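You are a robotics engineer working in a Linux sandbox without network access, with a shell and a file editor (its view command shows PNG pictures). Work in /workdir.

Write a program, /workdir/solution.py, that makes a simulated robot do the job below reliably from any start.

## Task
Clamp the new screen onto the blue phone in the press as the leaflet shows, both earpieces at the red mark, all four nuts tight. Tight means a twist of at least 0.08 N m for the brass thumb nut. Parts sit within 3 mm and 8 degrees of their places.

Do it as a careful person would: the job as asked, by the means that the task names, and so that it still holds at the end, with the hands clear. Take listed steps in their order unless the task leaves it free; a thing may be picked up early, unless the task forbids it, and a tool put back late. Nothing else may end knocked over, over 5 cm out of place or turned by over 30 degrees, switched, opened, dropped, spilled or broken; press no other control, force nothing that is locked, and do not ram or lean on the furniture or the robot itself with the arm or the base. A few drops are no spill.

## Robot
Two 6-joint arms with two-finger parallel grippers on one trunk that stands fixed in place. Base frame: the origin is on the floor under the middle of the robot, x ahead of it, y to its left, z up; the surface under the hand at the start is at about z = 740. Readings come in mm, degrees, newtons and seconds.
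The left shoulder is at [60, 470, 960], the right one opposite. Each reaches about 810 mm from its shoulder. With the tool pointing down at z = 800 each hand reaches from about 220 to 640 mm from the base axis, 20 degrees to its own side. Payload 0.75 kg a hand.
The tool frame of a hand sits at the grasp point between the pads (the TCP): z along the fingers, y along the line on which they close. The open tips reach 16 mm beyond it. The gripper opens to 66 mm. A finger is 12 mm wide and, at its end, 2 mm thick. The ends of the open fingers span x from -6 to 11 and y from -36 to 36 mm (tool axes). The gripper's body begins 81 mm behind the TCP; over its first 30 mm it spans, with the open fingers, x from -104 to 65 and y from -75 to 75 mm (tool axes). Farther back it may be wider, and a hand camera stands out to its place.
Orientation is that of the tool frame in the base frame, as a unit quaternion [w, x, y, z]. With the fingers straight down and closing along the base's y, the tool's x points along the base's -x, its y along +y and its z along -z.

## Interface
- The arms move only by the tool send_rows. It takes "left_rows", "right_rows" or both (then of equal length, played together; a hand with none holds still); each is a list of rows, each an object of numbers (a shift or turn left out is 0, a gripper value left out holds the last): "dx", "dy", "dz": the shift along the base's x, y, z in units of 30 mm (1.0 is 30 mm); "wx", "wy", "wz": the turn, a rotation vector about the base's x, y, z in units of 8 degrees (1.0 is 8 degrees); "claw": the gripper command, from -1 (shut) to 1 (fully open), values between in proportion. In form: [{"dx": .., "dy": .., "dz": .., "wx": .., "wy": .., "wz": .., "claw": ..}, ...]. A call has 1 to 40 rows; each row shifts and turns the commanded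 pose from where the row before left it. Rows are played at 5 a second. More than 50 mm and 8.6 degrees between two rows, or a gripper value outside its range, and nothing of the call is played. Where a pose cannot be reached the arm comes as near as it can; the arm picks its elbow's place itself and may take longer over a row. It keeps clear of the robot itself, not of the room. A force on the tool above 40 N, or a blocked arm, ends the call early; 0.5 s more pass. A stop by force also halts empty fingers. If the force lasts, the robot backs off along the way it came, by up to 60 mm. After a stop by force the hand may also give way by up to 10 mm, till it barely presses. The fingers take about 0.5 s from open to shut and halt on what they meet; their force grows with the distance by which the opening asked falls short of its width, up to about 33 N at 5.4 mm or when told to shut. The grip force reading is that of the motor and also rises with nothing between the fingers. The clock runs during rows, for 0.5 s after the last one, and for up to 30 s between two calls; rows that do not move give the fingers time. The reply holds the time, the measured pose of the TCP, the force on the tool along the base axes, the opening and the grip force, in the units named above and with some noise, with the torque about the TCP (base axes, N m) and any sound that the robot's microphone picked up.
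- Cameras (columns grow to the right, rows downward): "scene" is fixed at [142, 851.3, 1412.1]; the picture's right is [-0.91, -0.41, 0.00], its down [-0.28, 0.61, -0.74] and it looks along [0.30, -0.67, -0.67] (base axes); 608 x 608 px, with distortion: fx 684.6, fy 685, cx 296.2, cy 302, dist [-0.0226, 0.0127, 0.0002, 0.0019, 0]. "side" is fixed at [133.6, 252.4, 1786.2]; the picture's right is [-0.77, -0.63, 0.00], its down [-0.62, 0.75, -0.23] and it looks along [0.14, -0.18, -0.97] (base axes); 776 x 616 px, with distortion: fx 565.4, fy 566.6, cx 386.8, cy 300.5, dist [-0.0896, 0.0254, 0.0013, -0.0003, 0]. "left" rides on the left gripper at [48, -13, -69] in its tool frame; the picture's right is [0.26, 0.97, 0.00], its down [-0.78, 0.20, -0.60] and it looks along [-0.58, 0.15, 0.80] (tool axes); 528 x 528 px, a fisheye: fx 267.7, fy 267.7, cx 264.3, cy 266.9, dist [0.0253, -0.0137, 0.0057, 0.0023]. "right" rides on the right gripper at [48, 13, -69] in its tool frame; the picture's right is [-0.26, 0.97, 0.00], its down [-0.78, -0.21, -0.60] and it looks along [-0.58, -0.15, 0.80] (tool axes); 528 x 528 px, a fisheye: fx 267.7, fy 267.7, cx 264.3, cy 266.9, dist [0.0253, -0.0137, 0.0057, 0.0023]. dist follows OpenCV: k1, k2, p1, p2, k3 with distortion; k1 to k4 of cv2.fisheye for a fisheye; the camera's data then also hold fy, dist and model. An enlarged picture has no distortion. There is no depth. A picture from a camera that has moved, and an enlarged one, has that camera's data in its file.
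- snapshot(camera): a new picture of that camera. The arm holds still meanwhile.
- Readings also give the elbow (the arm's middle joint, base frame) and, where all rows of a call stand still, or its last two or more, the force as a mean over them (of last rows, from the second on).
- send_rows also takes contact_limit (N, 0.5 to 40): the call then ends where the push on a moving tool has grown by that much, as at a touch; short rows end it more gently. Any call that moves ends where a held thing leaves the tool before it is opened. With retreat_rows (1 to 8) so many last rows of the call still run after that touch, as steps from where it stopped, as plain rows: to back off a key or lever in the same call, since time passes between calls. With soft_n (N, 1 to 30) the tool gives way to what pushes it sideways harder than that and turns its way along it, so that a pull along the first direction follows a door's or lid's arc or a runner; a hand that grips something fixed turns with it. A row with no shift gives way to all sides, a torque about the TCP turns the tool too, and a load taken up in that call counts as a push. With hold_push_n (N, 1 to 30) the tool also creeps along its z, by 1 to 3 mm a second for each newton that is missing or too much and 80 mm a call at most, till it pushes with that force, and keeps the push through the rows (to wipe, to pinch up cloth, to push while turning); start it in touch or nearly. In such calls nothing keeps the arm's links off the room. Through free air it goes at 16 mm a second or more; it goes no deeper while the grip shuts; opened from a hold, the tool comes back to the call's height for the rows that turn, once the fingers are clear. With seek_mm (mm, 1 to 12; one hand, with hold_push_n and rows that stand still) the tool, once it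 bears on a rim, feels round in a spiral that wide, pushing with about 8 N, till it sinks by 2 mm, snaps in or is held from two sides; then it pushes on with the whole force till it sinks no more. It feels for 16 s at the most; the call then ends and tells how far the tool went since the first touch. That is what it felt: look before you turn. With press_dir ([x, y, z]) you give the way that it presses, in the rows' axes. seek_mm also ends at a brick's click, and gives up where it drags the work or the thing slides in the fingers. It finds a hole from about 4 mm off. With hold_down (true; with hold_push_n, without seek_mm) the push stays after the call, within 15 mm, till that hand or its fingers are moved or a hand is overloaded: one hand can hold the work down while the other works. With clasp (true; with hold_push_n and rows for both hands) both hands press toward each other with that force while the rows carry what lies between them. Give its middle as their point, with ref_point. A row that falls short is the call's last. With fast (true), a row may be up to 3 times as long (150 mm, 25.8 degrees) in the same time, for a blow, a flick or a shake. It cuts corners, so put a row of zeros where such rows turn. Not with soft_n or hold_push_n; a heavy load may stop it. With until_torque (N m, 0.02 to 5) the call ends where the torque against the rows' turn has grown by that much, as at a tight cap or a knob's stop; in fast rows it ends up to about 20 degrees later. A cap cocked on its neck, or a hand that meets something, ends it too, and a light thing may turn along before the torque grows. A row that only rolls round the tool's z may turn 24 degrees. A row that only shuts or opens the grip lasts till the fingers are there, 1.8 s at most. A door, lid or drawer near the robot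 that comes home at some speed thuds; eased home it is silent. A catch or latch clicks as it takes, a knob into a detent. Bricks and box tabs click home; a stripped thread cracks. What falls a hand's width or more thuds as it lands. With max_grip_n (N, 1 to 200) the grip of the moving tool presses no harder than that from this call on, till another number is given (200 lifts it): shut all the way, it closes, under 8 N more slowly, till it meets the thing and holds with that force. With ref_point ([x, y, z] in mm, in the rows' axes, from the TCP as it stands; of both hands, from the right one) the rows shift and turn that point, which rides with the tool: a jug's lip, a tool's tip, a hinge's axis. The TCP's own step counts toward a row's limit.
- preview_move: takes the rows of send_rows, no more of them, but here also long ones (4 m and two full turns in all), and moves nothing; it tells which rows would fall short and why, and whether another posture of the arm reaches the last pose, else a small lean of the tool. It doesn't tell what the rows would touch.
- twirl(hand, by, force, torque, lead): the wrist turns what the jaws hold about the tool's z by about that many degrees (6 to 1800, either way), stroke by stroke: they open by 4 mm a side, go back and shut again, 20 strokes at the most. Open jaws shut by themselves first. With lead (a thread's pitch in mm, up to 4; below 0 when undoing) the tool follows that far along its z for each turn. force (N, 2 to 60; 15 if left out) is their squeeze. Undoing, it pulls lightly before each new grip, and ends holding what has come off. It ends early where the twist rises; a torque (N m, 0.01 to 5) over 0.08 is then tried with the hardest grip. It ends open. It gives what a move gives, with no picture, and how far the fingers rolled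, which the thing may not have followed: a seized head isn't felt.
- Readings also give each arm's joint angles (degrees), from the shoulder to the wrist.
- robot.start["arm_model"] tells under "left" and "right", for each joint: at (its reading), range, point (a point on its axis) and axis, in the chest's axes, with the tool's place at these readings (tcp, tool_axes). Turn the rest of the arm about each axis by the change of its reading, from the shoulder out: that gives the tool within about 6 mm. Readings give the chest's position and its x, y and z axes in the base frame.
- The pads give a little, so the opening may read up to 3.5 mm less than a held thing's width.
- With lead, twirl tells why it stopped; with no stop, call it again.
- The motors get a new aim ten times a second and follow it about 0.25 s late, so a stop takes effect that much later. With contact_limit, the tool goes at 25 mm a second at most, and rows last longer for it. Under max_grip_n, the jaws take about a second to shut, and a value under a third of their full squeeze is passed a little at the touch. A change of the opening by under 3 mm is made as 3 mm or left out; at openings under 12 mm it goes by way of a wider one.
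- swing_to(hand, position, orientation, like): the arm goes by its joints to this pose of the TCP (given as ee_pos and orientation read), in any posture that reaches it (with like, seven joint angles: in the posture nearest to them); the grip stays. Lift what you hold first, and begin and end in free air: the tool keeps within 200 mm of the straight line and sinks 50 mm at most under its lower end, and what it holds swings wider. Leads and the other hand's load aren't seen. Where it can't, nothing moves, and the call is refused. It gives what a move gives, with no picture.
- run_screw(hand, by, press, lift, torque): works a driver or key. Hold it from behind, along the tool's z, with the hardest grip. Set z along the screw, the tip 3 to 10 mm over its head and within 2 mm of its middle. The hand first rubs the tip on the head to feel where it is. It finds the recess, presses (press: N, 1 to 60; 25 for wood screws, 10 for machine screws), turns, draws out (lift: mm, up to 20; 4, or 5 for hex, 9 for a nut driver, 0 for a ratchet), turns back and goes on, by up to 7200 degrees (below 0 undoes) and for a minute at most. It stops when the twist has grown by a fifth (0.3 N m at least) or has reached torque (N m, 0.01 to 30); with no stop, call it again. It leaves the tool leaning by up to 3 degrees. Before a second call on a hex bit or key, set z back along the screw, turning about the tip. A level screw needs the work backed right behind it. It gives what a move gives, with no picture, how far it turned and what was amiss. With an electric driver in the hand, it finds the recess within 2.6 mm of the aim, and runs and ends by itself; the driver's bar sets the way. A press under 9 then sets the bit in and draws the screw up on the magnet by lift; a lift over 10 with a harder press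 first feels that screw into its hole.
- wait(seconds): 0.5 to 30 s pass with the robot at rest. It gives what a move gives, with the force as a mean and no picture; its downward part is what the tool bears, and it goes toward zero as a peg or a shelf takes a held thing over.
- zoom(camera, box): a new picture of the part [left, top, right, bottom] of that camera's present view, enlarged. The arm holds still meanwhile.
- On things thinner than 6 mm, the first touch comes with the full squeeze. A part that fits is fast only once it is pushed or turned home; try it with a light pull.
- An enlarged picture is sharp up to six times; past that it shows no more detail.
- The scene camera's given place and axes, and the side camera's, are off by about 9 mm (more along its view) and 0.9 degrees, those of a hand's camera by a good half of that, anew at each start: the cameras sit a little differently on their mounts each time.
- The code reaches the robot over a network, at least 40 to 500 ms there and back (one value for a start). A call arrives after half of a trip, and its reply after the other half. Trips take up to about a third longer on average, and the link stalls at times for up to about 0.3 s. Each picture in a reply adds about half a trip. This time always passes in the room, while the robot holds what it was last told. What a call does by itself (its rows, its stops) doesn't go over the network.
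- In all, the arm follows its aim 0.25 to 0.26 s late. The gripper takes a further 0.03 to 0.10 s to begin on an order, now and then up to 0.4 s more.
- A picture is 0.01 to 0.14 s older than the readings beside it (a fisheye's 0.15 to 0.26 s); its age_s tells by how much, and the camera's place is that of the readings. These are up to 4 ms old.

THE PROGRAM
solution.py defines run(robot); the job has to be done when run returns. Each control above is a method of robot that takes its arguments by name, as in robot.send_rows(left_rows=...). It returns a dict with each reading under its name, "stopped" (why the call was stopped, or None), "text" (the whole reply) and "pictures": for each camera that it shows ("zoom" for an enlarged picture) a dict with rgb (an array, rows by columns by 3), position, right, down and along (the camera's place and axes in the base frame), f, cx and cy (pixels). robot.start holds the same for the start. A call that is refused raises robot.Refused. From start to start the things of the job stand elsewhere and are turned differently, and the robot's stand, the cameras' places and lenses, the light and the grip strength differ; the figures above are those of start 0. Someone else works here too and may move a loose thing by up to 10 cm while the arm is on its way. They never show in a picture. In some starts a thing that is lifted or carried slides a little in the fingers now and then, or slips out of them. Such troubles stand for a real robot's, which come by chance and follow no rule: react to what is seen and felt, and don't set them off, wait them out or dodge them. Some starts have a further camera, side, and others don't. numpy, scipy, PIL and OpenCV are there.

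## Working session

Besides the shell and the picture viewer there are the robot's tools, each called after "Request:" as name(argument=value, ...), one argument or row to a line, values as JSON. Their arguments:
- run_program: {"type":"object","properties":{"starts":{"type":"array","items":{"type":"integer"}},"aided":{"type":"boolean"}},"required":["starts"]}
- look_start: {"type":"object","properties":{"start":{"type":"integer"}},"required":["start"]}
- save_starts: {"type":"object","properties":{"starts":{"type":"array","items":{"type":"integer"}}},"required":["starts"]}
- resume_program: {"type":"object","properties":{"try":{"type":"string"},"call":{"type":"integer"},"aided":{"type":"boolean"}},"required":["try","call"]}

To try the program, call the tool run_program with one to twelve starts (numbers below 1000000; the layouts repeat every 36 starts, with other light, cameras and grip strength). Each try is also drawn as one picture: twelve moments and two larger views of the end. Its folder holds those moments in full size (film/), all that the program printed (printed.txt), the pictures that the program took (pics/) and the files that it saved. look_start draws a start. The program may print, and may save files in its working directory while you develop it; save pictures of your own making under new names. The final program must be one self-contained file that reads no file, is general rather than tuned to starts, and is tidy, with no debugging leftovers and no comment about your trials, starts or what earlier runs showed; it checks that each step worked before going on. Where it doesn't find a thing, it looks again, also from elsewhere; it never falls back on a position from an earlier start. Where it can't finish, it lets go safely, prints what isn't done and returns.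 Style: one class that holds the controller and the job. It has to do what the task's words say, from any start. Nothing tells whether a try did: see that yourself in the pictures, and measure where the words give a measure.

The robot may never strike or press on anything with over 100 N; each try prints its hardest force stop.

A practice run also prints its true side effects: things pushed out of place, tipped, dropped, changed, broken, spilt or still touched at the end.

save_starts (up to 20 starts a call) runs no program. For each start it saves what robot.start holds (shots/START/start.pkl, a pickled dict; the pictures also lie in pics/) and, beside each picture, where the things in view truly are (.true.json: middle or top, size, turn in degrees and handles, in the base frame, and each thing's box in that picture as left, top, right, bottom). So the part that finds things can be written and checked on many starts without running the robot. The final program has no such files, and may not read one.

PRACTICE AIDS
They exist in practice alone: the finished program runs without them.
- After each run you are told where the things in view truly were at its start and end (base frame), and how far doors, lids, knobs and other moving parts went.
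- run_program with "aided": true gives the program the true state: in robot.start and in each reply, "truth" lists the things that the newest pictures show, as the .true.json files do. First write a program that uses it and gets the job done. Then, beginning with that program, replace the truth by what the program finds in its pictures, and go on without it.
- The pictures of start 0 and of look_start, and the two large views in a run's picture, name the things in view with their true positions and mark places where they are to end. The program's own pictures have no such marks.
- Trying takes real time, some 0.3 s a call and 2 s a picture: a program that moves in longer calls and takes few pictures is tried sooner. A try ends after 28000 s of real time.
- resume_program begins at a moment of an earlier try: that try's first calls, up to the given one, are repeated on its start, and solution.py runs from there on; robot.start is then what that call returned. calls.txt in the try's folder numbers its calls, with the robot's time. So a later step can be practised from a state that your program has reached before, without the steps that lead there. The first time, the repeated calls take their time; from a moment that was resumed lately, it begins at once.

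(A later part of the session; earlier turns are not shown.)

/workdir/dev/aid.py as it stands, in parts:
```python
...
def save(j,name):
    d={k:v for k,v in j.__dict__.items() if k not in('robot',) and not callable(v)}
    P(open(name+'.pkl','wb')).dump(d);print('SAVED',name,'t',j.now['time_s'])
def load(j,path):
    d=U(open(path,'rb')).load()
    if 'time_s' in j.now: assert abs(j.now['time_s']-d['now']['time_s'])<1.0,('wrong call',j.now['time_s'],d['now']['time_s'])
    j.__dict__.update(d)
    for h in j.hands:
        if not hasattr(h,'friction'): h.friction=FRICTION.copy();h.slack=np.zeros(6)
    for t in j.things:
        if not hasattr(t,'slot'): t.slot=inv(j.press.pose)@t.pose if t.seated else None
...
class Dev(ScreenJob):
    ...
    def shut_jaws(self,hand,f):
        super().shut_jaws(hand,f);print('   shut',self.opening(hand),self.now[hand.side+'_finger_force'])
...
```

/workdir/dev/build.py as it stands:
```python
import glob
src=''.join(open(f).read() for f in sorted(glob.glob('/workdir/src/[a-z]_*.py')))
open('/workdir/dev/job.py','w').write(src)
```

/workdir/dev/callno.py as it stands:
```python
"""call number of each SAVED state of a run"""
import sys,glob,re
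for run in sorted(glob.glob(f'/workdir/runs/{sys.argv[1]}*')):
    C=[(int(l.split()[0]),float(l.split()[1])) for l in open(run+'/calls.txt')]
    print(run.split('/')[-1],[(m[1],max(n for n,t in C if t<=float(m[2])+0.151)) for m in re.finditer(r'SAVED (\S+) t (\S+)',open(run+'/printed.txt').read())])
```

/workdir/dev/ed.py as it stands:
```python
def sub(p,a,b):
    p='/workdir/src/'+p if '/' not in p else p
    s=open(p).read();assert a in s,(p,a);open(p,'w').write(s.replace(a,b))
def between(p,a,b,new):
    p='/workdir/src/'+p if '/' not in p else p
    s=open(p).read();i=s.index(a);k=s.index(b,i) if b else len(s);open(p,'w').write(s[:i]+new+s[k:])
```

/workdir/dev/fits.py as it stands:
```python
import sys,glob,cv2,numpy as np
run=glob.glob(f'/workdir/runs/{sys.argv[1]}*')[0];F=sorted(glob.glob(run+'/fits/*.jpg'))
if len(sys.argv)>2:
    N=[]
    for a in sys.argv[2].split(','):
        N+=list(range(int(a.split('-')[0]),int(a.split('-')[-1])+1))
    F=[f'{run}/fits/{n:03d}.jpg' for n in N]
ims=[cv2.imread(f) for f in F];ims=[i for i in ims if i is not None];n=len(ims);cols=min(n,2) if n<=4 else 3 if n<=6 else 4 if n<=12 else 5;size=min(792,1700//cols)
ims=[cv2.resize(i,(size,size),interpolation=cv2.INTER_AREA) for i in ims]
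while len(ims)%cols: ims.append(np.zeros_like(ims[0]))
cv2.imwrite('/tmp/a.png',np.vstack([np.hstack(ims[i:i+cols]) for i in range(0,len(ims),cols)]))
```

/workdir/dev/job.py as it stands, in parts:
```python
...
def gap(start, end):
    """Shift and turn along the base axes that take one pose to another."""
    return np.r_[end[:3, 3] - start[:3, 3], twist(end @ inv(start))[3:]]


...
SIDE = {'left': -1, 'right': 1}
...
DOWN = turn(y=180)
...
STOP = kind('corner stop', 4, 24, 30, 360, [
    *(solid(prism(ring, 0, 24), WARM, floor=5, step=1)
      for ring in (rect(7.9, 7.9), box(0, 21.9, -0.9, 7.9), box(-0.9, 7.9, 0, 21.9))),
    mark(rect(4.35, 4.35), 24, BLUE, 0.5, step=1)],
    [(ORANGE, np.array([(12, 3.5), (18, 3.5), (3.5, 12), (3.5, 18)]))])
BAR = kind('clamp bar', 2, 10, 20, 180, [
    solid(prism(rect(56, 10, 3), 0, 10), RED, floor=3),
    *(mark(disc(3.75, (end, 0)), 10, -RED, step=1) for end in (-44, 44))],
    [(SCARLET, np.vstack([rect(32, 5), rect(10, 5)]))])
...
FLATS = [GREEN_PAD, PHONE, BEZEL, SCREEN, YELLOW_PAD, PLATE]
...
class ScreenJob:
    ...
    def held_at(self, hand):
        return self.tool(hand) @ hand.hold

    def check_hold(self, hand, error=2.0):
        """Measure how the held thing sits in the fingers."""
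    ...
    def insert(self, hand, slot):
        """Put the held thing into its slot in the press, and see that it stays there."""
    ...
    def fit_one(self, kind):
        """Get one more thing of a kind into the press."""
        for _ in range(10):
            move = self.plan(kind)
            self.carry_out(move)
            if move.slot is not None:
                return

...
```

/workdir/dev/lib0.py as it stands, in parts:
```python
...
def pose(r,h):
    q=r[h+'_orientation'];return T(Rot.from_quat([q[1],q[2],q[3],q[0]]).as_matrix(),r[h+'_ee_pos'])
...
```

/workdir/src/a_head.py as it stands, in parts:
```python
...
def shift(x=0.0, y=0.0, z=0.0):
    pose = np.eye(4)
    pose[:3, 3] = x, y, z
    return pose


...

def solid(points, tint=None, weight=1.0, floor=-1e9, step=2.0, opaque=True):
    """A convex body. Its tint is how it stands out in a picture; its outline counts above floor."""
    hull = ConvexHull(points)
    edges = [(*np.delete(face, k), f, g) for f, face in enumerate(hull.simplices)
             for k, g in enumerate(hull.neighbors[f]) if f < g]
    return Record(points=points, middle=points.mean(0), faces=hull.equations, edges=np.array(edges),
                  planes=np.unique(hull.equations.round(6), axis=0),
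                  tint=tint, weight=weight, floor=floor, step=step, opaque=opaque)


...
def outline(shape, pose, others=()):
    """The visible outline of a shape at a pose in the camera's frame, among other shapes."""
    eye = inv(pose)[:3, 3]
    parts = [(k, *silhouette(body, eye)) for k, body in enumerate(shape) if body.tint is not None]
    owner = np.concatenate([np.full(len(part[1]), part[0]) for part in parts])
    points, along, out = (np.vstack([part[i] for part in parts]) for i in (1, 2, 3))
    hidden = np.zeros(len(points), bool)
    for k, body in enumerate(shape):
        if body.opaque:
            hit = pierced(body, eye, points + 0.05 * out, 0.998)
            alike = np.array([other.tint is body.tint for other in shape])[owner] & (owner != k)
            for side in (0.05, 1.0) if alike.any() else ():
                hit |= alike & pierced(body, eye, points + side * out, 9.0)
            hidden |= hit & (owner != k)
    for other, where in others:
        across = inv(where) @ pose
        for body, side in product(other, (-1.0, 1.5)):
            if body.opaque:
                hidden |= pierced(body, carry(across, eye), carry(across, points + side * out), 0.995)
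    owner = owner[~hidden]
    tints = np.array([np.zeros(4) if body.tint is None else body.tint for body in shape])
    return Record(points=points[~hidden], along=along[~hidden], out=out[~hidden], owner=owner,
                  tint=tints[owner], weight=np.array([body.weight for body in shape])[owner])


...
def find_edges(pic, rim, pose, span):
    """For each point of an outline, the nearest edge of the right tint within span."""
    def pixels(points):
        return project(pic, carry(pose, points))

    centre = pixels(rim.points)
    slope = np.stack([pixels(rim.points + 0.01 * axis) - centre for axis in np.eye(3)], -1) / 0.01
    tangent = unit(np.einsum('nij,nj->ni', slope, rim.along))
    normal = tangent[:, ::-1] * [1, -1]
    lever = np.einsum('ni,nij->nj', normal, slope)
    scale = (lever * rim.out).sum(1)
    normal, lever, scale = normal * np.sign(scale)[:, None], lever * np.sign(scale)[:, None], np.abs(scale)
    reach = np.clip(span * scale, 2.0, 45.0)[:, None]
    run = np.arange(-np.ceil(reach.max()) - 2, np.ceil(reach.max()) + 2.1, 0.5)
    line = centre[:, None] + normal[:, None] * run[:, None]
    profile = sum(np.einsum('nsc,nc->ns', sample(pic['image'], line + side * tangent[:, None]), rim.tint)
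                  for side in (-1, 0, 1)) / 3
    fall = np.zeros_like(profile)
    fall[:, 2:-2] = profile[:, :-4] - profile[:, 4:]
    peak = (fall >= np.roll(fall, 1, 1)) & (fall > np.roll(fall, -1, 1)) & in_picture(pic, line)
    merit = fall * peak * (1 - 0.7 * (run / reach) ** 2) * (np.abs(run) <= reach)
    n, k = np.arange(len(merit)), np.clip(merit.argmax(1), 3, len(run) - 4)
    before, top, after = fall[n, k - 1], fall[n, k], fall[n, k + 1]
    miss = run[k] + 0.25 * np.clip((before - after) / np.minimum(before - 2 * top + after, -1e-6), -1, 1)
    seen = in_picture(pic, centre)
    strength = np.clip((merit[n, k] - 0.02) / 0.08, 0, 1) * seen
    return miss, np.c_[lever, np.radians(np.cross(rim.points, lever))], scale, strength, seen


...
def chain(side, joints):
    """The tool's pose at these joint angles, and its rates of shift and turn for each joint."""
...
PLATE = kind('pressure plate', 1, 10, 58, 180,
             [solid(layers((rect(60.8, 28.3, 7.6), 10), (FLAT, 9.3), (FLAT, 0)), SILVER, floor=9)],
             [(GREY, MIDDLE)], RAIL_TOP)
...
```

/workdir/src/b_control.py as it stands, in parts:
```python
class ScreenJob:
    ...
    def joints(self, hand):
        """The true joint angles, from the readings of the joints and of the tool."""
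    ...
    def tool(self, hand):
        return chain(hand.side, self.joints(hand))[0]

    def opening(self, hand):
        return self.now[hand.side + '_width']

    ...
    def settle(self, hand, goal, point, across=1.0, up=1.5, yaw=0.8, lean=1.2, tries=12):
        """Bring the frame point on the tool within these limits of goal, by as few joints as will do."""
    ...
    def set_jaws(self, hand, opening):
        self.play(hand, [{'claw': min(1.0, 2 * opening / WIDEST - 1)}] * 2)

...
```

View /tmp/a.png

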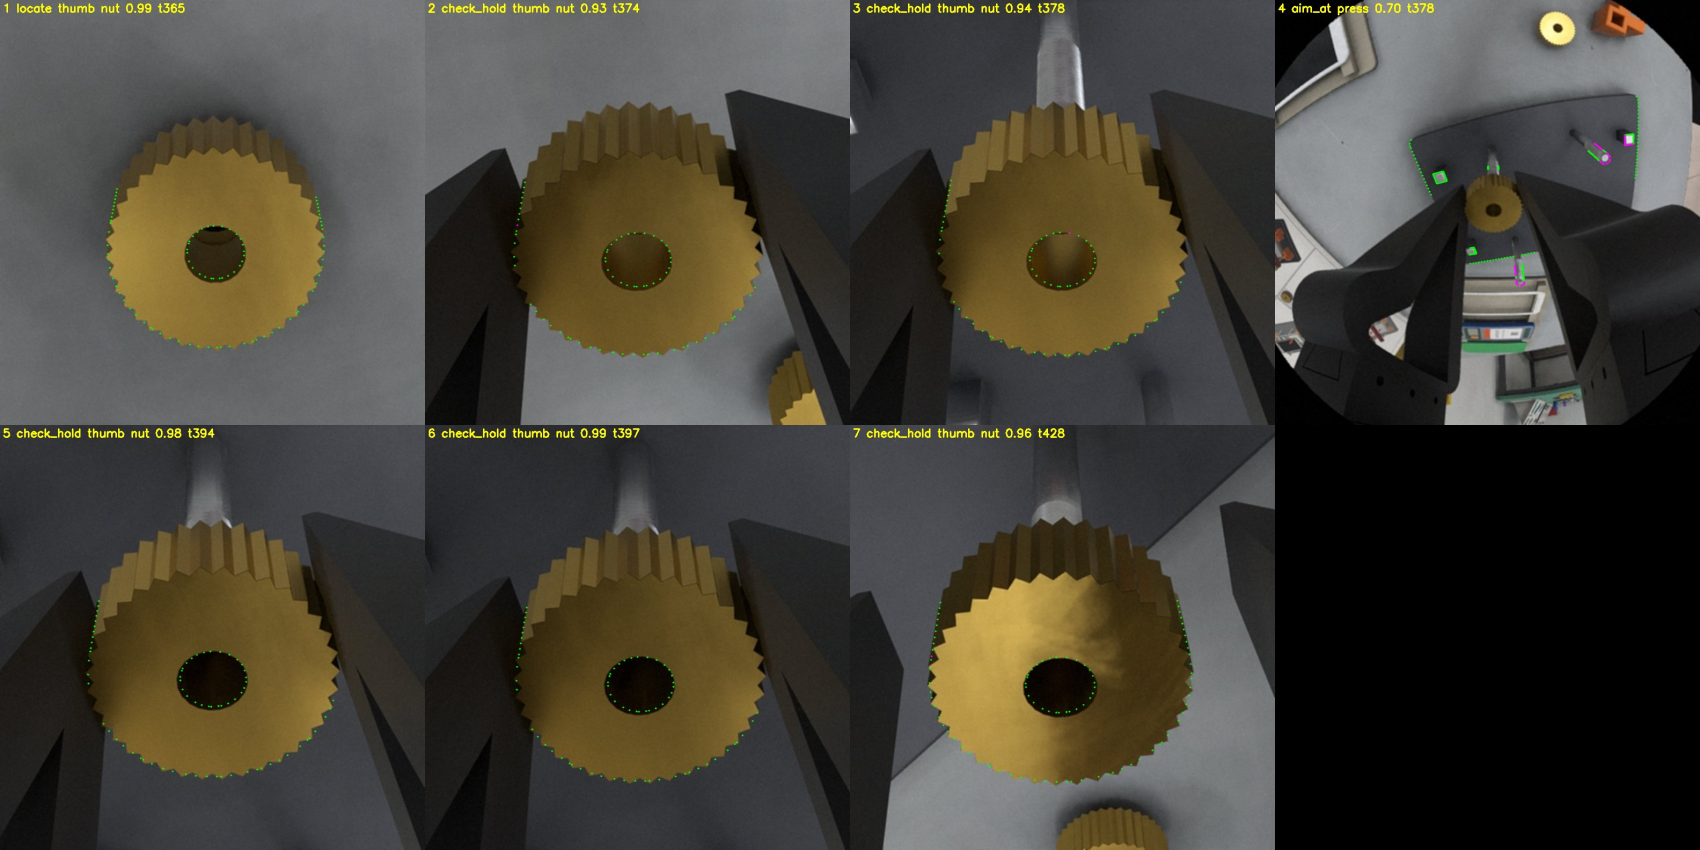

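```bash
cd /workdir && cat > solution.py <<'E'
import sys; sys.path.insert(0,'/workdir/dev')
from aid import *
def run(robot):
    j=Dev(robot);load(j,'/workdir/runs/033_start7/nuton.pkl')
    h=j.hands[1];nut=h.held;z0=j.held_at(h)
    def roll(by,rate=23.5,**o):
        n=int(np.ceil(abs(by)/rate));ax=chain(h.side,h.aim)[0][:3,2]*by/n/8
        j.now=robot.send_rows(right_rows=[dict(zip(('wx','wy','wz'),ax.tolist()))]*n,**o)
        h.aim=h.aim+[0,0,0,0,0,by*SIDE[h.side]]
        q=j.joints(h)-h.offsets
        print(f"t{j.now['time_s']:.1f} roll {by:.0f} q6 {q[5]:.1f} lag {h.aim[5]-q[5]:.2f}",j.now['right_moment'],j.now['right_force'],(j.held_at(h)-z0)[:3,3].round(1),j.opening(h),j.now['stopped'])
        if j.now['stopped']: h.aim=q
    for _ in range(4): roll(47)
    j.check_hold(h);print((j.held_at(h)-z0)[:3,3])
    for k in range(3):
        j.set_jaws(h,32);roll(-150-h.aim[5])
        axis=shift(z=17);goal=nut.pose.copy();goal[:3,:3]=j.tool(h)[:3,:3];goal[2,3]+=1
        j.settle(h,goal,axis,0.8,1.5,5,2,tries=4);print('centred',gap(goal,j.tool(h)@axis).round(1))
        j.shut_jaws(h,15);h.hold=shift(z=18)@DOWN
        roll(300,until_torque=0.1)
        j.check_hold(h,3);print((j.held_at(h)-z0)[:3,3])
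    print('\n'*3000)
E
python3 dev/build.py
```

```text
(no output)
```

Request:
resume_program(
  try="033_start7",
  call=192,
)

```text
start 7: the program ran to its end; ended at 443 s after 24 calls; force stops 0; side effects: press nut1 is still touched; picture: runs/034_start7/film.png
truly, at the start (base frame, mm): screen press middle [473.0, -2.0, 772.0], turned -93.0 degrees; orange corner stop middle [347.0, -40.0, 752.0], turned 169.0 degrees; orange corner stop middle [377.0, 113.0, 752.0], turned -52.0 degrees; orange corner stop middle [321.0, 309.0, 752.0], turned 36.0 degrees; orange corner stop middle [294.0, 223.0, 752.0], turned 6.0 degrees; green rubber pad middle [563.0, 316.0, 754.0], turned -110.0 degrees; open blue phone middle [533.0, 235.0, 757.0], turned -110.0 degrees; white screen bezel middle [503.0, 154.0, 754.0], turned -110.0 degrees; new phone screen middle [558.0, -184.0, 754.0], turned -100.0 degrees; yellow rubber pad middle [544.0, -269.0, 756.0], turned -100.0 degrees; pressure plate middle [529.0, -354.0, 758.0], turned -100.0 degrees; red clamp bar middle [285.0, -10.0, 745.0], turned 80.0 degrees; red clamp bar middle [294.0, -319.0, 745.0], turned 127.0 degrees; brass thumb nut middle [368.0, -105.0, 747.0], turned 0.0 degrees; brass thumb nut middle [386.0, -167.0, 747.0], turned -23.0 degrees; brass thumb nut middle [301.0, -176.0, 747.0], turned -63.0 degrees
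truly, at the end (base frame, mm): screen press middle [412.0, 9.0, 772.0], turned -96.0 degrees; orange corner stop middle [318.0, -107.0, 752.0], turned -30.0 degrees; orange corner stop middle [382.0, 161.0, 752.0], turned -120.0 degrees; orange corner stop middle [321.0, 309.0, 752.0], turned 36.0 degrees; orange corner stop middle [294.0, 223.0, 752.0], turned 6.0 degrees; green rubber pad middle [563.0, 316.0, 754.0], turned -110.0 degrees; open blue phone middle [533.0, 235.0, 757.0], turned -110.0 degrees; white screen bezel middle [503.0, 154.0, 754.0], turned -110.0 degrees; new phone screen middle [558.0, -184.0, 754.0], turned -100.0 degrees; yellow rubber pad middle [544.0, -269.0, 756.0], turned -100.0 degrees; pressure plate middle [529.0, -354.0, 758.0], turned -100.0 degrees; red clamp bar middle [311.0, 168.0, 745.0], turned 30.0 degrees; red clamp bar middle [294.0, -319.0, 745.0], turned 127.0 degrees; brass thumb nut middle [368.0, -105.0, 747.0], turned 0.0 degrees; brass thumb nut middle [437.0, -38.0, 806.0], turned -25.0 degrees; brass thumb nut middle [301.0, -176.0, 747.0], turned -63.0 degrees
```

```bash
cd /workdir && grep -v '^$' runs/034_start7/printed.txt | head -70
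```

```text
t398.9 roll 47 q6 6.2 lag 0.65 [-0.1, 0.18, 0.15] [0.7, 0.1, 10.6] [-0.3  0.4 -0.5] 22.9 None
t400.1 roll 47 q6 52.9 lag 0.90 [0.15, -0.06, 0.12] [-8.9, -11.3, 7.0] [ 0.   1.  -0.7] 22.9 None
t401.2 roll 47 q6 99.9 lag 0.96 [-0.18, 0.12, 0.12] [8.3, 8.9, 9.0] [ 0.6  1.2 -1. ] 22.7 None
t402.4 roll 47 q6 147.0 lag 0.80 [-0.01, 0.14, 0.08] [-7.2, -9.1, 4.8] [ 1.   1.  -1.1] 22.7 None
  [1] t402 check_hold thumb  0.92/61 [ 0.4  0.1 -0.5 -1.6  0.1  0.3]
[ 0.57  1.06 -1.57]
t407.5 roll -298 q6 -149.5 lag -0.49 [0.07, -0.1, -0.07] [-7.8, -9.5, 0.0] [-0.5 -0.4 -8.4] 32.8 None
centred [ 0.2  0.3 -0.4  0.6 -0.4  0.4]
   shut 22.9 16.0
t416.2 roll 300 q6 149.0 lag 0.96 [0.1, -0.01, 0.13] [0.6, 0.5, -0.5] [ 0.6  0.7 -1.2] 22.9 None
  [2] t416 check_hold thumb  0.93/64 [-1.1  0.4 -0.4  0.4  1.7 -0.2]
[ 1.32  1.61 -1.59]
t421.3 roll -300 q6 -149.4 lag -0.61 [0.11, -0.03, -0.08] [3.3, 4.3, -3.7] [2.5 1.5 0.3] 31.9 None
centred [-0.2 -0.2 -0.7 -0.  -0.1  0.6]
   shut 23.1 15.8
t430.0 roll 300 q6 149.6 lag 0.37 [0.11, -0.03, 0.14] [1.7, 2.1, 2.7] [ 0.1 -0.2 -4.5] 23.1 None
  [3] t430 check_hold thumb  0.95/68 [-1.9  0.4  2.3  0.1  1.8 -0.1]
[ 1.    1.49 -2.28]
t435.1 roll -300 q6 -149.6 lag -0.43 [-0.14, -0.03, -0.1] [5.4, 5.2, 1.2] [ 3.   1.  -2.8] 32.1 None
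centred [ 0.7  0.4  0.6  0.3 -0.2  0.5]
   shut 22.9 13.3
t442.7 roll 300 q6 149.1 lag 0.89 [0.02, 0.1, 0.11] [2.0, 2.7, -0.2] [ 0.8  2.3 -1.4] 22.9 None
  [4] t443 check_hold thumb  0.90/62 [ 0.2  0.5 -1.5 -0.1  1.7 -0.9]
[ 1.14  1.94 -2.84]
```

```bash
cd /workdir && cat > solution.py <<'E'
import sys; sys.path.insert(0,'/workdir/dev')
from aid import *
def run(robot):
    j=Dev(robot);load(j,'/workdir/runs/029_start7/dragged.pkl')
    try:
        for _ in range(4): j.fit_one(STOP)
        save(j,'stops')
        for k in FLATS: j.fit_one(k);save(j,k.name.split()[0])
        for _ in range(2): j.fit_one(BAR)
        save(j,'bars')
    except Trouble as e: print('TROUBLE',e)
    print('\n'*3000)
E
python3 dev/build.py
```

```text
(no output)
```

Request:
resume_program(
  try="029_start7",
  call=165,
)

```text
start 7: the program ran to its end; ended at 817 s after 265 calls; force stops 0; side effects: press plate is still touched; picture: runs/035_start7/film.png
truly, at the start (base frame, mm): screen press middle [473.0, -2.0, 772.0], turned -93.0 degrees; orange corner stop middle [347.0, -40.0, 752.0], turned 169.0 degrees; orange corner stop middle [377.0, 113.0, 752.0], turned -52.0 degrees; orange corner stop middle [321.0, 309.0, 752.0], turned 36.0 degrees; orange corner stop middle [294.0, 223.0, 752.0], turned 6.0 degrees; green rubber pad middle [563.0, 316.0, 754.0], turned -110.0 degrees; open blue phone middle [533.0, 235.0, 757.0], turned -110.0 degrees; white screen bezel middle [503.0, 154.0, 754.0], turned -110.0 degrees; new phone screen middle [558.0, -184.0, 754.0], turned -100.0 degrees; yellow rubber pad middle [544.0, -269.0, 756.0], turned -100.0 degrees; pressure plate middle [529.0, -354.0, 758.0], turned -100.0 degrees; red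 clamp bar middle [285.0, -10.0, 745.0], turned 80.0 degrees; red clamp bar middle [294.0, -319.0, 745.0], turned 127.0 degrees; brass thumb nut middle [368.0, -105.0, 747.0], turned 0.0 degrees; brass thumb nut middle [386.0, -167.0, 747.0], turned -23.0 degrees; brass thumb nut middle [301.0, -176.0, 747.0], turned -63.0 degrees
truly, at the end (base frame, mm): screen press middle [413.0, 9.0, 772.0], turned -96.0 degrees; orange corner stop middle [472.0, -28.0, 766.0], turned -97.0 degrees; orange corner stop middle [353.0, 47.0, 766.0], turned 84.0 degrees; orange corner stop middle [479.0, 33.0, 766.0], turned -8.0 degrees; orange corner stop middle [346.0, -14.0, 766.0], turned 173.0 degrees; green rubber pad middle [412.0, 9.0, 755.0], turned 83.0 degrees; open blue phone middle [412.0, 10.0, 761.0], turned -97.0 degrees; white screen bezel middle [413.0, 10.0, 765.0], turned 84.0 degrees; new phone screen middle [413.0, 9.0, 767.0], turned -96.0 degrees; yellow rubber pad middle [412.0, 10.0, 772.0], turned -96.0 degrees; pressure plate middle [528.0, -354.0, 791.0], turned -100.0 degrees; red clamp bar middle [311.0, 168.0, 745.0], turned 30.0 degrees; red clamp bar middle [294.0, -319.0, 745.0], turned 127.0 degrees; brass thumb nut middle [368.0, -105.0, 747.0], turned 0.0 degrees; brass thumb nut middle [386.0, -167.0, 747.0], turned -23.0 degrees; brass thumb nut middle [301.0, -176.0, 747.0], turned -63.0 degrees
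```

```bash
cd /workdir && grep -v '^$' runs/035_start7/printed.txt | cut -c1-130; python3 dev/callno.py 035
```

```text
== t357 corner stop L x4 (7, 180, 0) cost 13 from [ 303.  230.  740. -175.] slot [-70. -38.   0.   0.]
  [1] t368 locate corner 0.98/162 [ 0.1 -0.5 -0.4  0.1 -0.2  0. ]
   shut 28.8 32.7
  [2] t381 check_hold corner 0.86/80 [-0.5  0.3  0.3  0.5 -0.1  0.1]
  [3] t390 check_hold corner 0.92/85 [-0.   0.   0.   0.1 -0.1  0. ]
  [4] t390 aim_at press 0.79/133 [ 0.4 -0.4  0.5  0.1  0.  -0. ]
     settle  [ 0.5  0.4 16.4  0.  -0.   0.1] [ 1. -1.  4.]
     lower   [ 0.1  0.2  6.2 -0.1 -0.   0.2] [-0. -0.  4.]
  [5] t394 check_hold corner 0.90/84 [ 0. -0.  0. -0. -0.  0.]
     wiggle  [ 0.2 -0.1 -0.5  0.1  0.2  0.2] [-1.  0.  6.]
  [6] t402 locate corner 1.00/165 [ 0.   0.1 -0.8  0.2 -0.2  0. ]
== t402 corner stop L x7 (7, 270, 0) cost 16 from [390. 150. 740.  60.] slot [-70.  38.   0. -90.]
  [7] t411 locate corner 0.98/158 [ 0.7  2.7 -0.6  0.1  0.2 -0.3]
   shut 28.8 33.1
  [8] t420 check_hold corner 0.87/82 [ 0.5 -0.4  0.1  0.4  0.5  0.1]
  [9] t427 check_hold corner 0.96/92 [-0.   0.1  0.1  0.1  0.   0. ]
  [10] t427 aim_at press 0.87/132 [ 0.  -0.7  0.5  0.2 -0.  -0.1]
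     settle  [ 0.5 -0.3 16.3 -0.  -0.3  0.3] [ 5. -6. -6.]
     lower   [ 0.  -0.1  4.3 -0.2 -0.2  0.2] [-4.  5.  3.]
  [11] t435 check_hold corner 0.99/94 [-0.   0.1  0.1  0.1 -0.   0. ]
     wiggle  [-0.3  0.2 -0.5 -0.2 -0.   0.2] [-1.  2.  6.]
  [12] t443 locate corner 1.00/161 [-0.   0.1 -0.6  0.1  0.2  0.5]
== t443 corner stop L x4 (7, 0, 7) cost 41 from [ 326.  319.  740. -144.] slot [ 70.  38.   0. 180.]
  [13] t450 locate corner 1.00/180 [-0.4  0.  -0.3 -0.2  0.3 -0.1]
   shut 28.8 33.1
  [14] t460 check_hold corner 0.91/124 [-0.3 -1.8  0.1 -0.4  0.5 -0. ]
  [15] t466 check_hold corner 0.98/133 [ 0.2 -0.1 -1.5 -0.3  1.3  0.1]
  [16] t466 aim_at press 0.58/111 [ 0.5 -0.9  0.2  0.1 -0.1  0.2]
     settle  [ 0.2 -0.5 17.1 -0.6  0.4 -0.2] [ 1. -0. -6.]
     lower   [-1.  -0.1  5.8 -0.3  0.7 -0.3] [-8.  8.  4.]
  [17] t478 check_hold corner 0.97/128 [ 0.1  0.  -0.4 -0.   3.3 -0. ]
     wiggle  [-1.  -0.   3.  -0.6  3.8 -0.3] [-14.  15.   7.]
  [18] t486 locate corner 1.00/180 [-0.6 -0.2 -0.2 -0.2  0.2  0.6]
== t486 corner stop R x7 (7, 90, 7) cost 59 from [ 330. -105.  740.  150.] slot [ 70. -38.   0.  90.]
  [19] t502 locate corner 1.00/178 [-0.1 -1.7 -0.4 -0.3  0.   0.2]
   shut 28.8 32.5
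  [20] t514 check_hold corner 0.89/122 [-0.1  1.7 -0.3  0.   0.1  0.1]
  [21] t526 check_hold corner 0.98/135 [-0.1 -0.2  0.3 -0.3  0.1 -0. ]
  [22] t526 aim_at press 0.64/99 [-0.1 -0.4 -0.   0.   0.   0. ]
     settle  [-0.6  0.  15.5 -0.4  0.2  0. ] [-15. -18.   2.]
     lower   [ 0.3 -0.8 11.6 -0.6 -0.   0.1] [0. 2. 9.]
     wiggle  [-0.8 -0.2  2.3 -0.2  0.2  0.2] [-6. -6.  1.]
  [23] t544 check_hold corner 0.94/130 [ 0.3  0.1 -0.1 -0.  -0.8 -0.7]
     wiggle  [-0.3 -0.1 -0.1 -0.3 -0.5 -0.3] [-5. -6.  3.]
  [24] t552 locate corner 1.00/179 [-0.5 -0.2 -0.1 -0.2  0.1  0.2]
SAVED stops t 551.5
== t552 green pad L x2 (-6.5, 180, 0) cost 27 from [567. 314. 752. 159.] slot [0. 0. 3. 0.]
  [25] t568 locate green  1.00/174 [ 0.9 -0.1  0.2  0.1 -0.1  0.2]
   shut 57.2 11.9
  [26] t578 check_hold green  1.00/152 [-0.2 -0.4  0.1  0.2 -0.1  0. ]
  [27] t586 check_hold green  1.00/152 [-0.   0.   0.1 -0.1  0.  -0. ]
  [28] t586 aim_at press 0.62/132 [ 0.2 -0.8  1.   0.1 -0.  -0. ]
     settle  [  0.   -9.5  31.7 -11.7  -0.4   0. ] [-7.  8.  2.]
     steer   [-0.2  1.1 19.7 -5.1 -0.1  0.1] [-10.  14.   3.]
     settle  [-0.2  1.1 19.7 -5.1 -0.1  0.1] [-10.  14.   3.]
     lower   [ 1.1 -0.6 16.1 -5.3 -0.4  0.1] [-4.  5.  4.]
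     steer   [ 0.4 -0.6  8.1 -0.3 -0.2  0.1] [-12.  16.   2.]
  [29] t605 check_hold green  1.00/156 [ 0.1 -0.  -6.  -0.2 -2.2  0.2]
  [30] t610 locate green  0.99/150 [-0.  -0.2 -4.   0.1 -0.1  0.4]
SAVED green t 609.6
== t610 phone L x-2 (-1.5, 0, 0) cost 29 from [536. 233. 752. -21.] slot [0. 0. 3. 0.]
  [31] t619 locate phone 1.00/174 [ 0.1  1.  -0.2 -0.2 -0.1  0.1]
   shut 57.2 32.9
  [32] t626 check_hold phone 1.00/154 [ 0.   0.3 -0.  -0.4 -0.1  0.1]
  [33] t632 check_hold phone 1.00/158 [-0.2 -0.  -5.9  0.2  0.4 -0.1]
  [34] t632 aim_at press 0.64/132 [ 0.5 -0.1  0.4 -0.3  0.2 -0.1]
     settle  [ -0.5  -9.9  34.2 -12.3  -0.4  -0.3] [ 1. -3. -6.]
     steer   [-2.2  2.  18.8 -5.1 -0.  -0.1] [-10.  13.   2.]
     settle  [-0.2  1.  18.9 -4.9 -0.4 -0. ] [-3.  4.  2.]
     lower   [ 0.3 -0.  12.7 -5.  -0.5  0. ] [-2.  3.  2.]
     steer   [-0.7  1.  -0.8  0.1  0.1  0.2] [-11.  16.   2.]
  [35] t656 check_hold phone 0.99/157 [ 0.   0.   0.   0.  -0.2  0. ]
  [36] t660 locate phone 0.93/143 [-0.7  0.7 -0.7 -0.1 -0.1  0.2]
SAVED phone t 660.4
== t660 bezel L x1 (-6.5, 180, 0) cost 13 from [506. 153. 752. 159.] slot [ 0.  0. 11.  0.]
  [37] t668 locate bezel 0.95/308 [-0.1 -0.9 -0.1  0.   0.  -0. ]
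   shut 57.2 12.5
  [38] t677 check_hold bezel 0.80/243 [ 0.2 -0.9  0.   0.1  0.1  0.1]
  [39] t685 check_hold bezel 0.95/287 [-0.1  0.1  0.  -0.4  0.  -0. ]
  [40] t685 aim_at press 0.64/146 [ 0.1 -0.7  0.4  0.1 -0.1 -0.2]
     settle  [ -0.5  -8.7  22.6 -11.5  -0.2  -0. ] [ 5. -7. -5.]
     steer   [ 0.3  1.3 11.5 -5.4 -0.3  0.1] [-10.  13.   2.]
     settle  [-0.   1.3 10.4 -4.5 -0.1 -0.1] [-4.  5.  2.]
     lower   [-0.2  1.3 10.3 -4.4 -0.1 -0.1] [-3.  4.  1.]
     steer   [ 0.7 -0.1  6.7 -0.1 -0.   0.3] [-12.  16.   4.]
  [41] t705 check_hold bezel 0.97/294 [-0.  -0.1  0.1  0.5 -1.1  0.2]
  [42] t710 locate bezel 0.76/227 [ 1.  -0.  -1.3 -0.  -0.   0.5]
SAVED bezel t 709.8
== t710 screen R x4 (-6.5, 0, -7) cost 33 from [ 561. -186.  752.  -10.] slot [ 0.  0. 13.  0.]
  [43] t726 locate screen 1.00/359 [-0.3 -0.4 -0.9 -0.1 -0.2  0.1]
   shut 57.2 11.9
  [44] t735 check_hold screen 1.00/339 [-0.2  0.4  0.   0.2 -0.2  0.1]
  [45] t741 check_hold screen 0.99/337 [-0.   0.   0.  -0.1  0.  -0. ]
  [46] t741 aim_at press 0.76/141 [-0.1  0.4 -0.1 -0.4  0.2 -0.1]
     settle  [-0.4  9.5 22.9 12.1  0.1  0.1] [1. 2. 3.]
     steer   [ 0.4 -1.4 10.2  5.1 -0.   0.2] [-10. -16.   1.]
     settle  [-0.2 -1.   9.7  5.   0.3 -0.4] [-10. -16.   3.]
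     lower   [-0.2 -0.9  9.4  5.   0.3 -0.4] [ -8. -13.   3.]
     steer   [ 0.7  0.5  6.4  0.1  0.  -0.2] [-12. -18.   3.]
  [47] t751 check_hold screen 1.00/339 [ 0.  -0.  -0.1 -0.1 -0.1  0. ]
  [48] t755 locate screen 1.00/338 [ 0.1  0.4 -1.6 -0.1 -0.  -0.3]
SAVED screen t 755.2
== t755 yellow pad R x-3 (-3.5, 180, -7) cost 32 from [ 546. -271.  752.  170.] slot [  0.   0.  16. 180.]
  [49] t764 locate yellow 1.00/174 [ 0.  -0.2 -0.5  0.   0.   0.1]
   shut 55.9 12.5
  [50] t772 check_hold yellow 0.86/131 [ 0.3  0.4 -1.2 -3.1 -0.1 -0.1]
  [51] t778 check_hold yellow 0.84/128 [ 0.   0.   0.1 -0.2 -0.1 -0.1]
  [52] t778 aim_at press 0.77/148 [-0.1 -0.  -0.1 -0.3  0.2 -0.1]
     settle  [  1.   -9.1  20.2 -11.8   0.    0. ] [ 7. 11. -6.]
     steer   [ 0.1  2.4  4.8 -4.9 -0.   0.1] [-11. -16.   2.]
     settle  [ 0.7  0.9  6.2 -5.  -0.2 -0. ] [ 1.  1. -5.]
     lower   [ 0.8  0.6  6.7 -5.1 -0.2 -0. ] [ 1.  1. -6.]
     steer   [-0.6 -0.4  1.7 -0.  -0.  -0.2] [ -9. -16.   4.]
  [53] t797 check_hold yellow 0.84/127 [ 0.1 -0.1 -0.1  0.9 -0.5 -0. ]
  [54] t801 locate yellow 0.94/143 [ 0.3 -0.7 -1.4  0.1 -0.1  0.1]
SAVED yellow t 801.2
== t801 pressure plate R x-0 (0.5, 180, -7) cost 29 from [ 531. -356.  752.  170.] slot [  0.   0.  22. 180.]
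  [55] t809 locate pressu 0.91/158 [-0.1 -0.1 -1.1 -0.1  0.6  0.2]
   shut 57.4 33.0
  [56] t816 check_hold pressu 0.40/66 [-0.1  0.7  1.5 -5.8  0.4 -0. ]
TROUBLE the pressure plate has slipped
035_start7 [('stops', 277), ('green', 309), ('phone', 339), ('bezel', 369), ('screen', 394), ('yellow', 420)]
```

```bash
cd /workdir && python3 dev/fits.py 035 50-56
```

```text
(no output)
```

View /tmp/a.png

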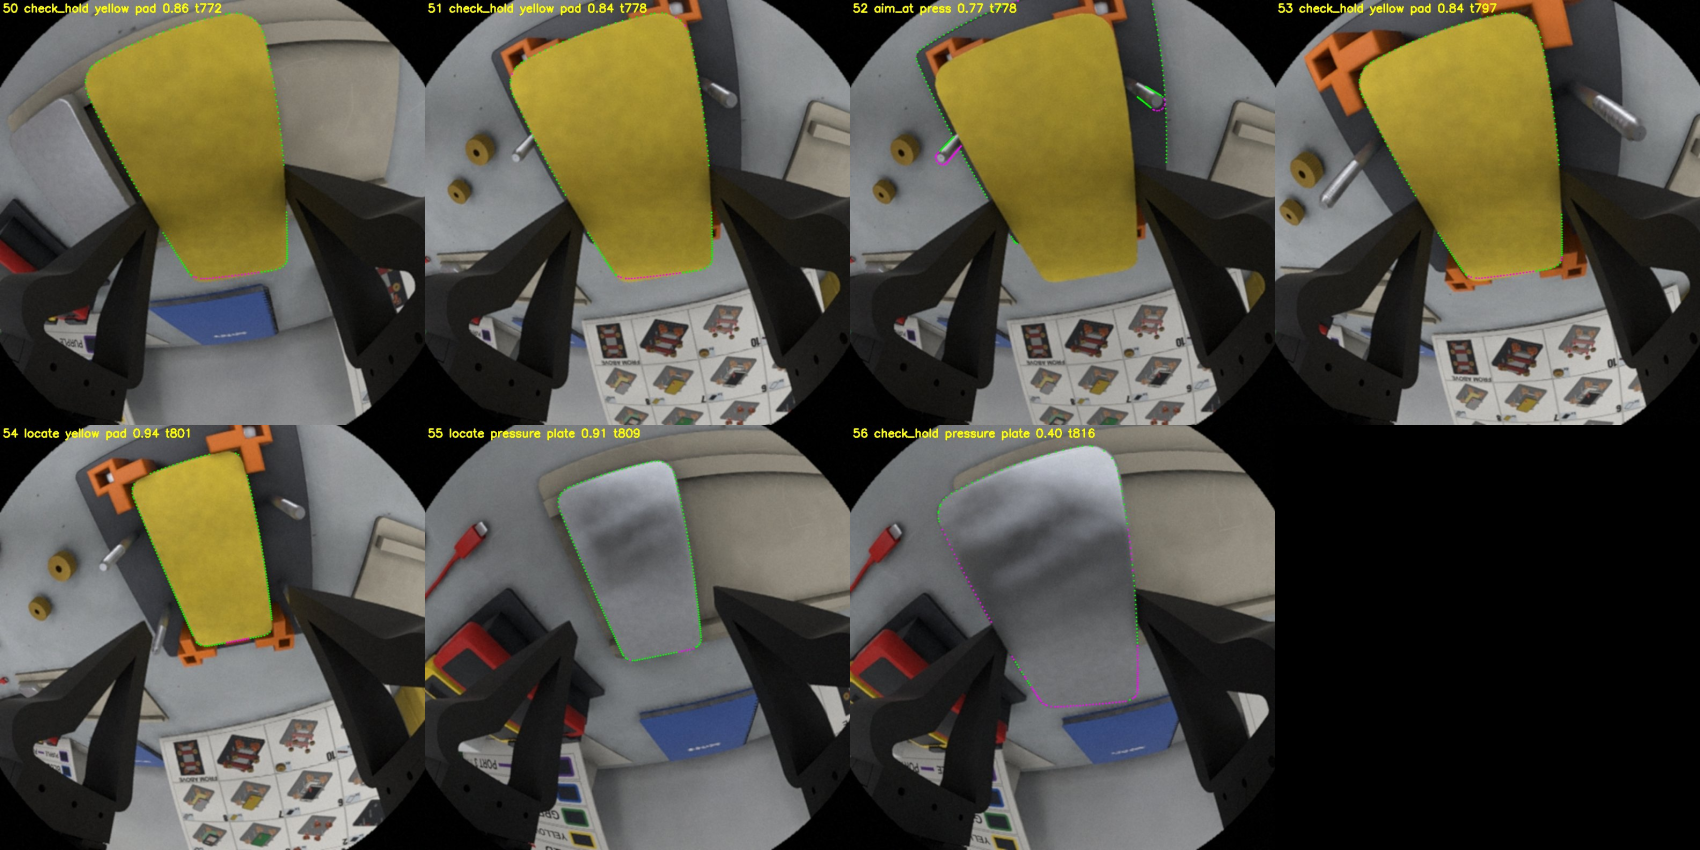

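```bash
cd /workdir && PYTHONPATH=dev python3 - <<'E'
from ed import *
sub('a_head.py','''def solid(points, tint=None, weight=1.0, floor=-1e9, step=2.0, opaque=True):
    """A convex body. Its tint is how it stands out in a picture; its outline counts above floor."""''','''def solid(points, tint=None, weight=1.0, floor=-1e9, step=2.0, opaque=True, glossy=False):
    """A convex body. It stands out by its tint, or either way if glossy; its outline counts above floor."""''')
sub('a_head.py',"floor=floor, step=step, opaque=opaque)","floor=floor, step=step, opaque=opaque, glossy=glossy)")
sub('a_head.py',"""                  tint=tints[owner], weight=np.array([body.weight for body in shape])[owner])""","""                  tint=tints[owner], weight=np.array([body.weight for body in shape])[owner],
                  glossy=np.array([body.glossy for body in shape])[owner])""")
sub('a_head.py',"""    fall[:, 2:-2] = profile[:, :-4] - profile[:, 4:]
""","""    fall[:, 2:-2] = profile[:, :-4] - profile[:, 4:]
    fall = np.maximum(fall, -0.7 * fall * rim.glossy[:, None])
""")
sub('a_head.py',"SILVER, floor=9)]","SILVER, floor=9, glossy=True)]")
E
grep -n "owner" src/*.py | head -20
cat > solution.py <<'E'
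import sys; sys.path.insert(0,'/workdir/dev')
from aid import *
def run(robot):
    j=Dev(robot);load(j,'/workdir/runs/035_start7/yellow.pkl')
    try:
        for k in FLATS[-1:]: j.fit_one(k);save(j,k.name.split()[0])
        for _ in range(2): j.fit_one(BAR)
        save(j,'bars')
    except Trouble as e: print('TROUBLE',e)
    print('\n'*3000)
E
python3 dev/build.py; sed -n 419,423p runs/035_start7/calls.txt
```

```text
src/a_head.py:172:    owner = np.concatenate([np.full(len(part[1]), part[0]) for part in parts])
src/a_head.py:178:            alike = np.array([other.tint is body.tint for other in shape])[owner] & (owner != k)
src/a_head.py:181:            hidden |= hit & (owner != k)
src/a_head.py:187:    owner = owner[~hidden]
src/a_head.py:189:    return Record(points=points[~hidden], along=along[~hidden], out=out[~hidden], owner=owner,
src/a_head.py:190:                  tint=tints[owner], weight=np.array([body.weight for body in shape])[owner],
src/a_head.py:191:                  glossy=np.array([body.glossy for body in shape])[owner])
419 799.0 s send_rows
420 801.2 s send_rows
421 801.4 s snapshot
422 804.2 s send_rows
423 805.2 s swing_to
```

Request:
resume_program(
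  try="035_start7",
  call=421,
)

```text
start 7: the program ran to its end; ended at 823 s after 15 calls; force stops 0; side effects: press plate is still touched; picture: runs/036_start7/film.png
truly, at the start (base frame, mm): screen press middle [473.0, -2.0, 772.0], turned -93.0 degrees; orange corner stop middle [347.0, -40.0, 752.0], turned 169.0 degrees; orange corner stop middle [377.0, 113.0, 752.0], turned -52.0 degrees; orange corner stop middle [321.0, 309.0, 752.0], turned 36.0 degrees; orange corner stop middle [294.0, 223.0, 752.0], turned 6.0 degrees; green rubber pad middle [563.0, 316.0, 754.0], turned -110.0 degrees; open blue phone middle [533.0, 235.0, 757.0], turned -110.0 degrees; white screen bezel middle [503.0, 154.0, 754.0], turned -110.0 degrees; new phone screen middle [558.0, -184.0, 754.0], turned -100.0 degrees; yellow rubber pad middle [544.0, -269.0, 756.0], turned -100.0 degrees; pressure plate middle [529.0, -354.0, 758.0], turned -100.0 degrees; red clamp bar middle [285.0, -10.0, 745.0], turned 80.0 degrees; red clamp bar middle [294.0, -319.0, 745.0], turned 127.0 degrees; brass thumb nut middle [368.0, -105.0, 747.0], turned 0.0 degrees; brass thumb nut middle [386.0, -167.0, 747.0], turned -23.0 degrees; brass thumb nut middle [301.0, -176.0, 747.0], turned -63.0 degrees
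truly, at the end (base frame, mm): screen press middle [413.0, 9.0, 772.0], turned -96.0 degrees; orange corner stop middle [472.0, -28.0, 766.0], turned -96.0 degrees; orange corner stop middle [353.0, 47.0, 766.0], turned 85.0 degrees; orange corner stop middle [479.0, 33.0, 766.0], turned -7.0 degrees; orange corner stop middle [346.0, -14.0, 766.0], turned 172.0 degrees; green rubber pad middle [412.0, 9.0, 755.0], turned 84.0 degrees; open blue phone middle [413.0, 10.0, 761.0], turned -97.0 degrees; white screen bezel middle [412.0, 9.0, 765.0], turned 83.0 degrees; new phone screen middle [413.0, 9.0, 767.0], turned -97.0 degrees; yellow rubber pad middle [413.0, 10.0, 772.0], turned -97.0 degrees; pressure plate middle [529.0, -352.0, 791.0], turned -100.0 degrees; red clamp bar middle [311.0, 168.0, 745.0], turned 30.0 degrees; red clamp bar middle [294.0, -319.0, 745.0], turned 127.0 degrees; brass thumb nut middle [368.0, -105.0, 747.0], turned 0.0 degrees; brass thumb nut middle [386.0, -167.0, 747.0], turned -23.0 degrees; brass thumb nut middle [301.0, -176.0, 747.0], turned -63.0 degrees
```

```bash
cd /workdir && grep -v '^$' runs/036_start7/printed.txt | cut -c1-130; ls runs/036_start7/pics | tail -4; python3 - <<'E'
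import cv2,numpy as np,glob
a=cv2.imread('/workdir/runs/036_start7/fits/002.jpg');p=sorted(glob.glob('/workdir/runs/036_start7/pics/*right.png'))[-1]
b=cv2.resize(cv2.imread(p),None,fx=1.5,fy=1.5,interpolation=cv2.INTER_CUBIC)
cv2.imwrite('/tmp/a.png',np.hstack([a,b]))
E
```

```text
== t801 pressure plate R x-0 (0.5, 180, -7) cost 29 from [ 531. -356.  752.  170.] slot [  0.   0.  22. 180.]
  [1] t808 locate pressu 0.90/156 [-0.1 -0.3 -0.9 -0.1  0.6  0.2]
   shut 57.4 32.9
  [2] t823 check_hold pressu 0.41/67 [ 0.2 -1.3  1.7 -3.   1.6  0.2]
TROUBLE the pressure plate has slipped
476_right.json
476_right.png
487_right.json
487_right.png
```

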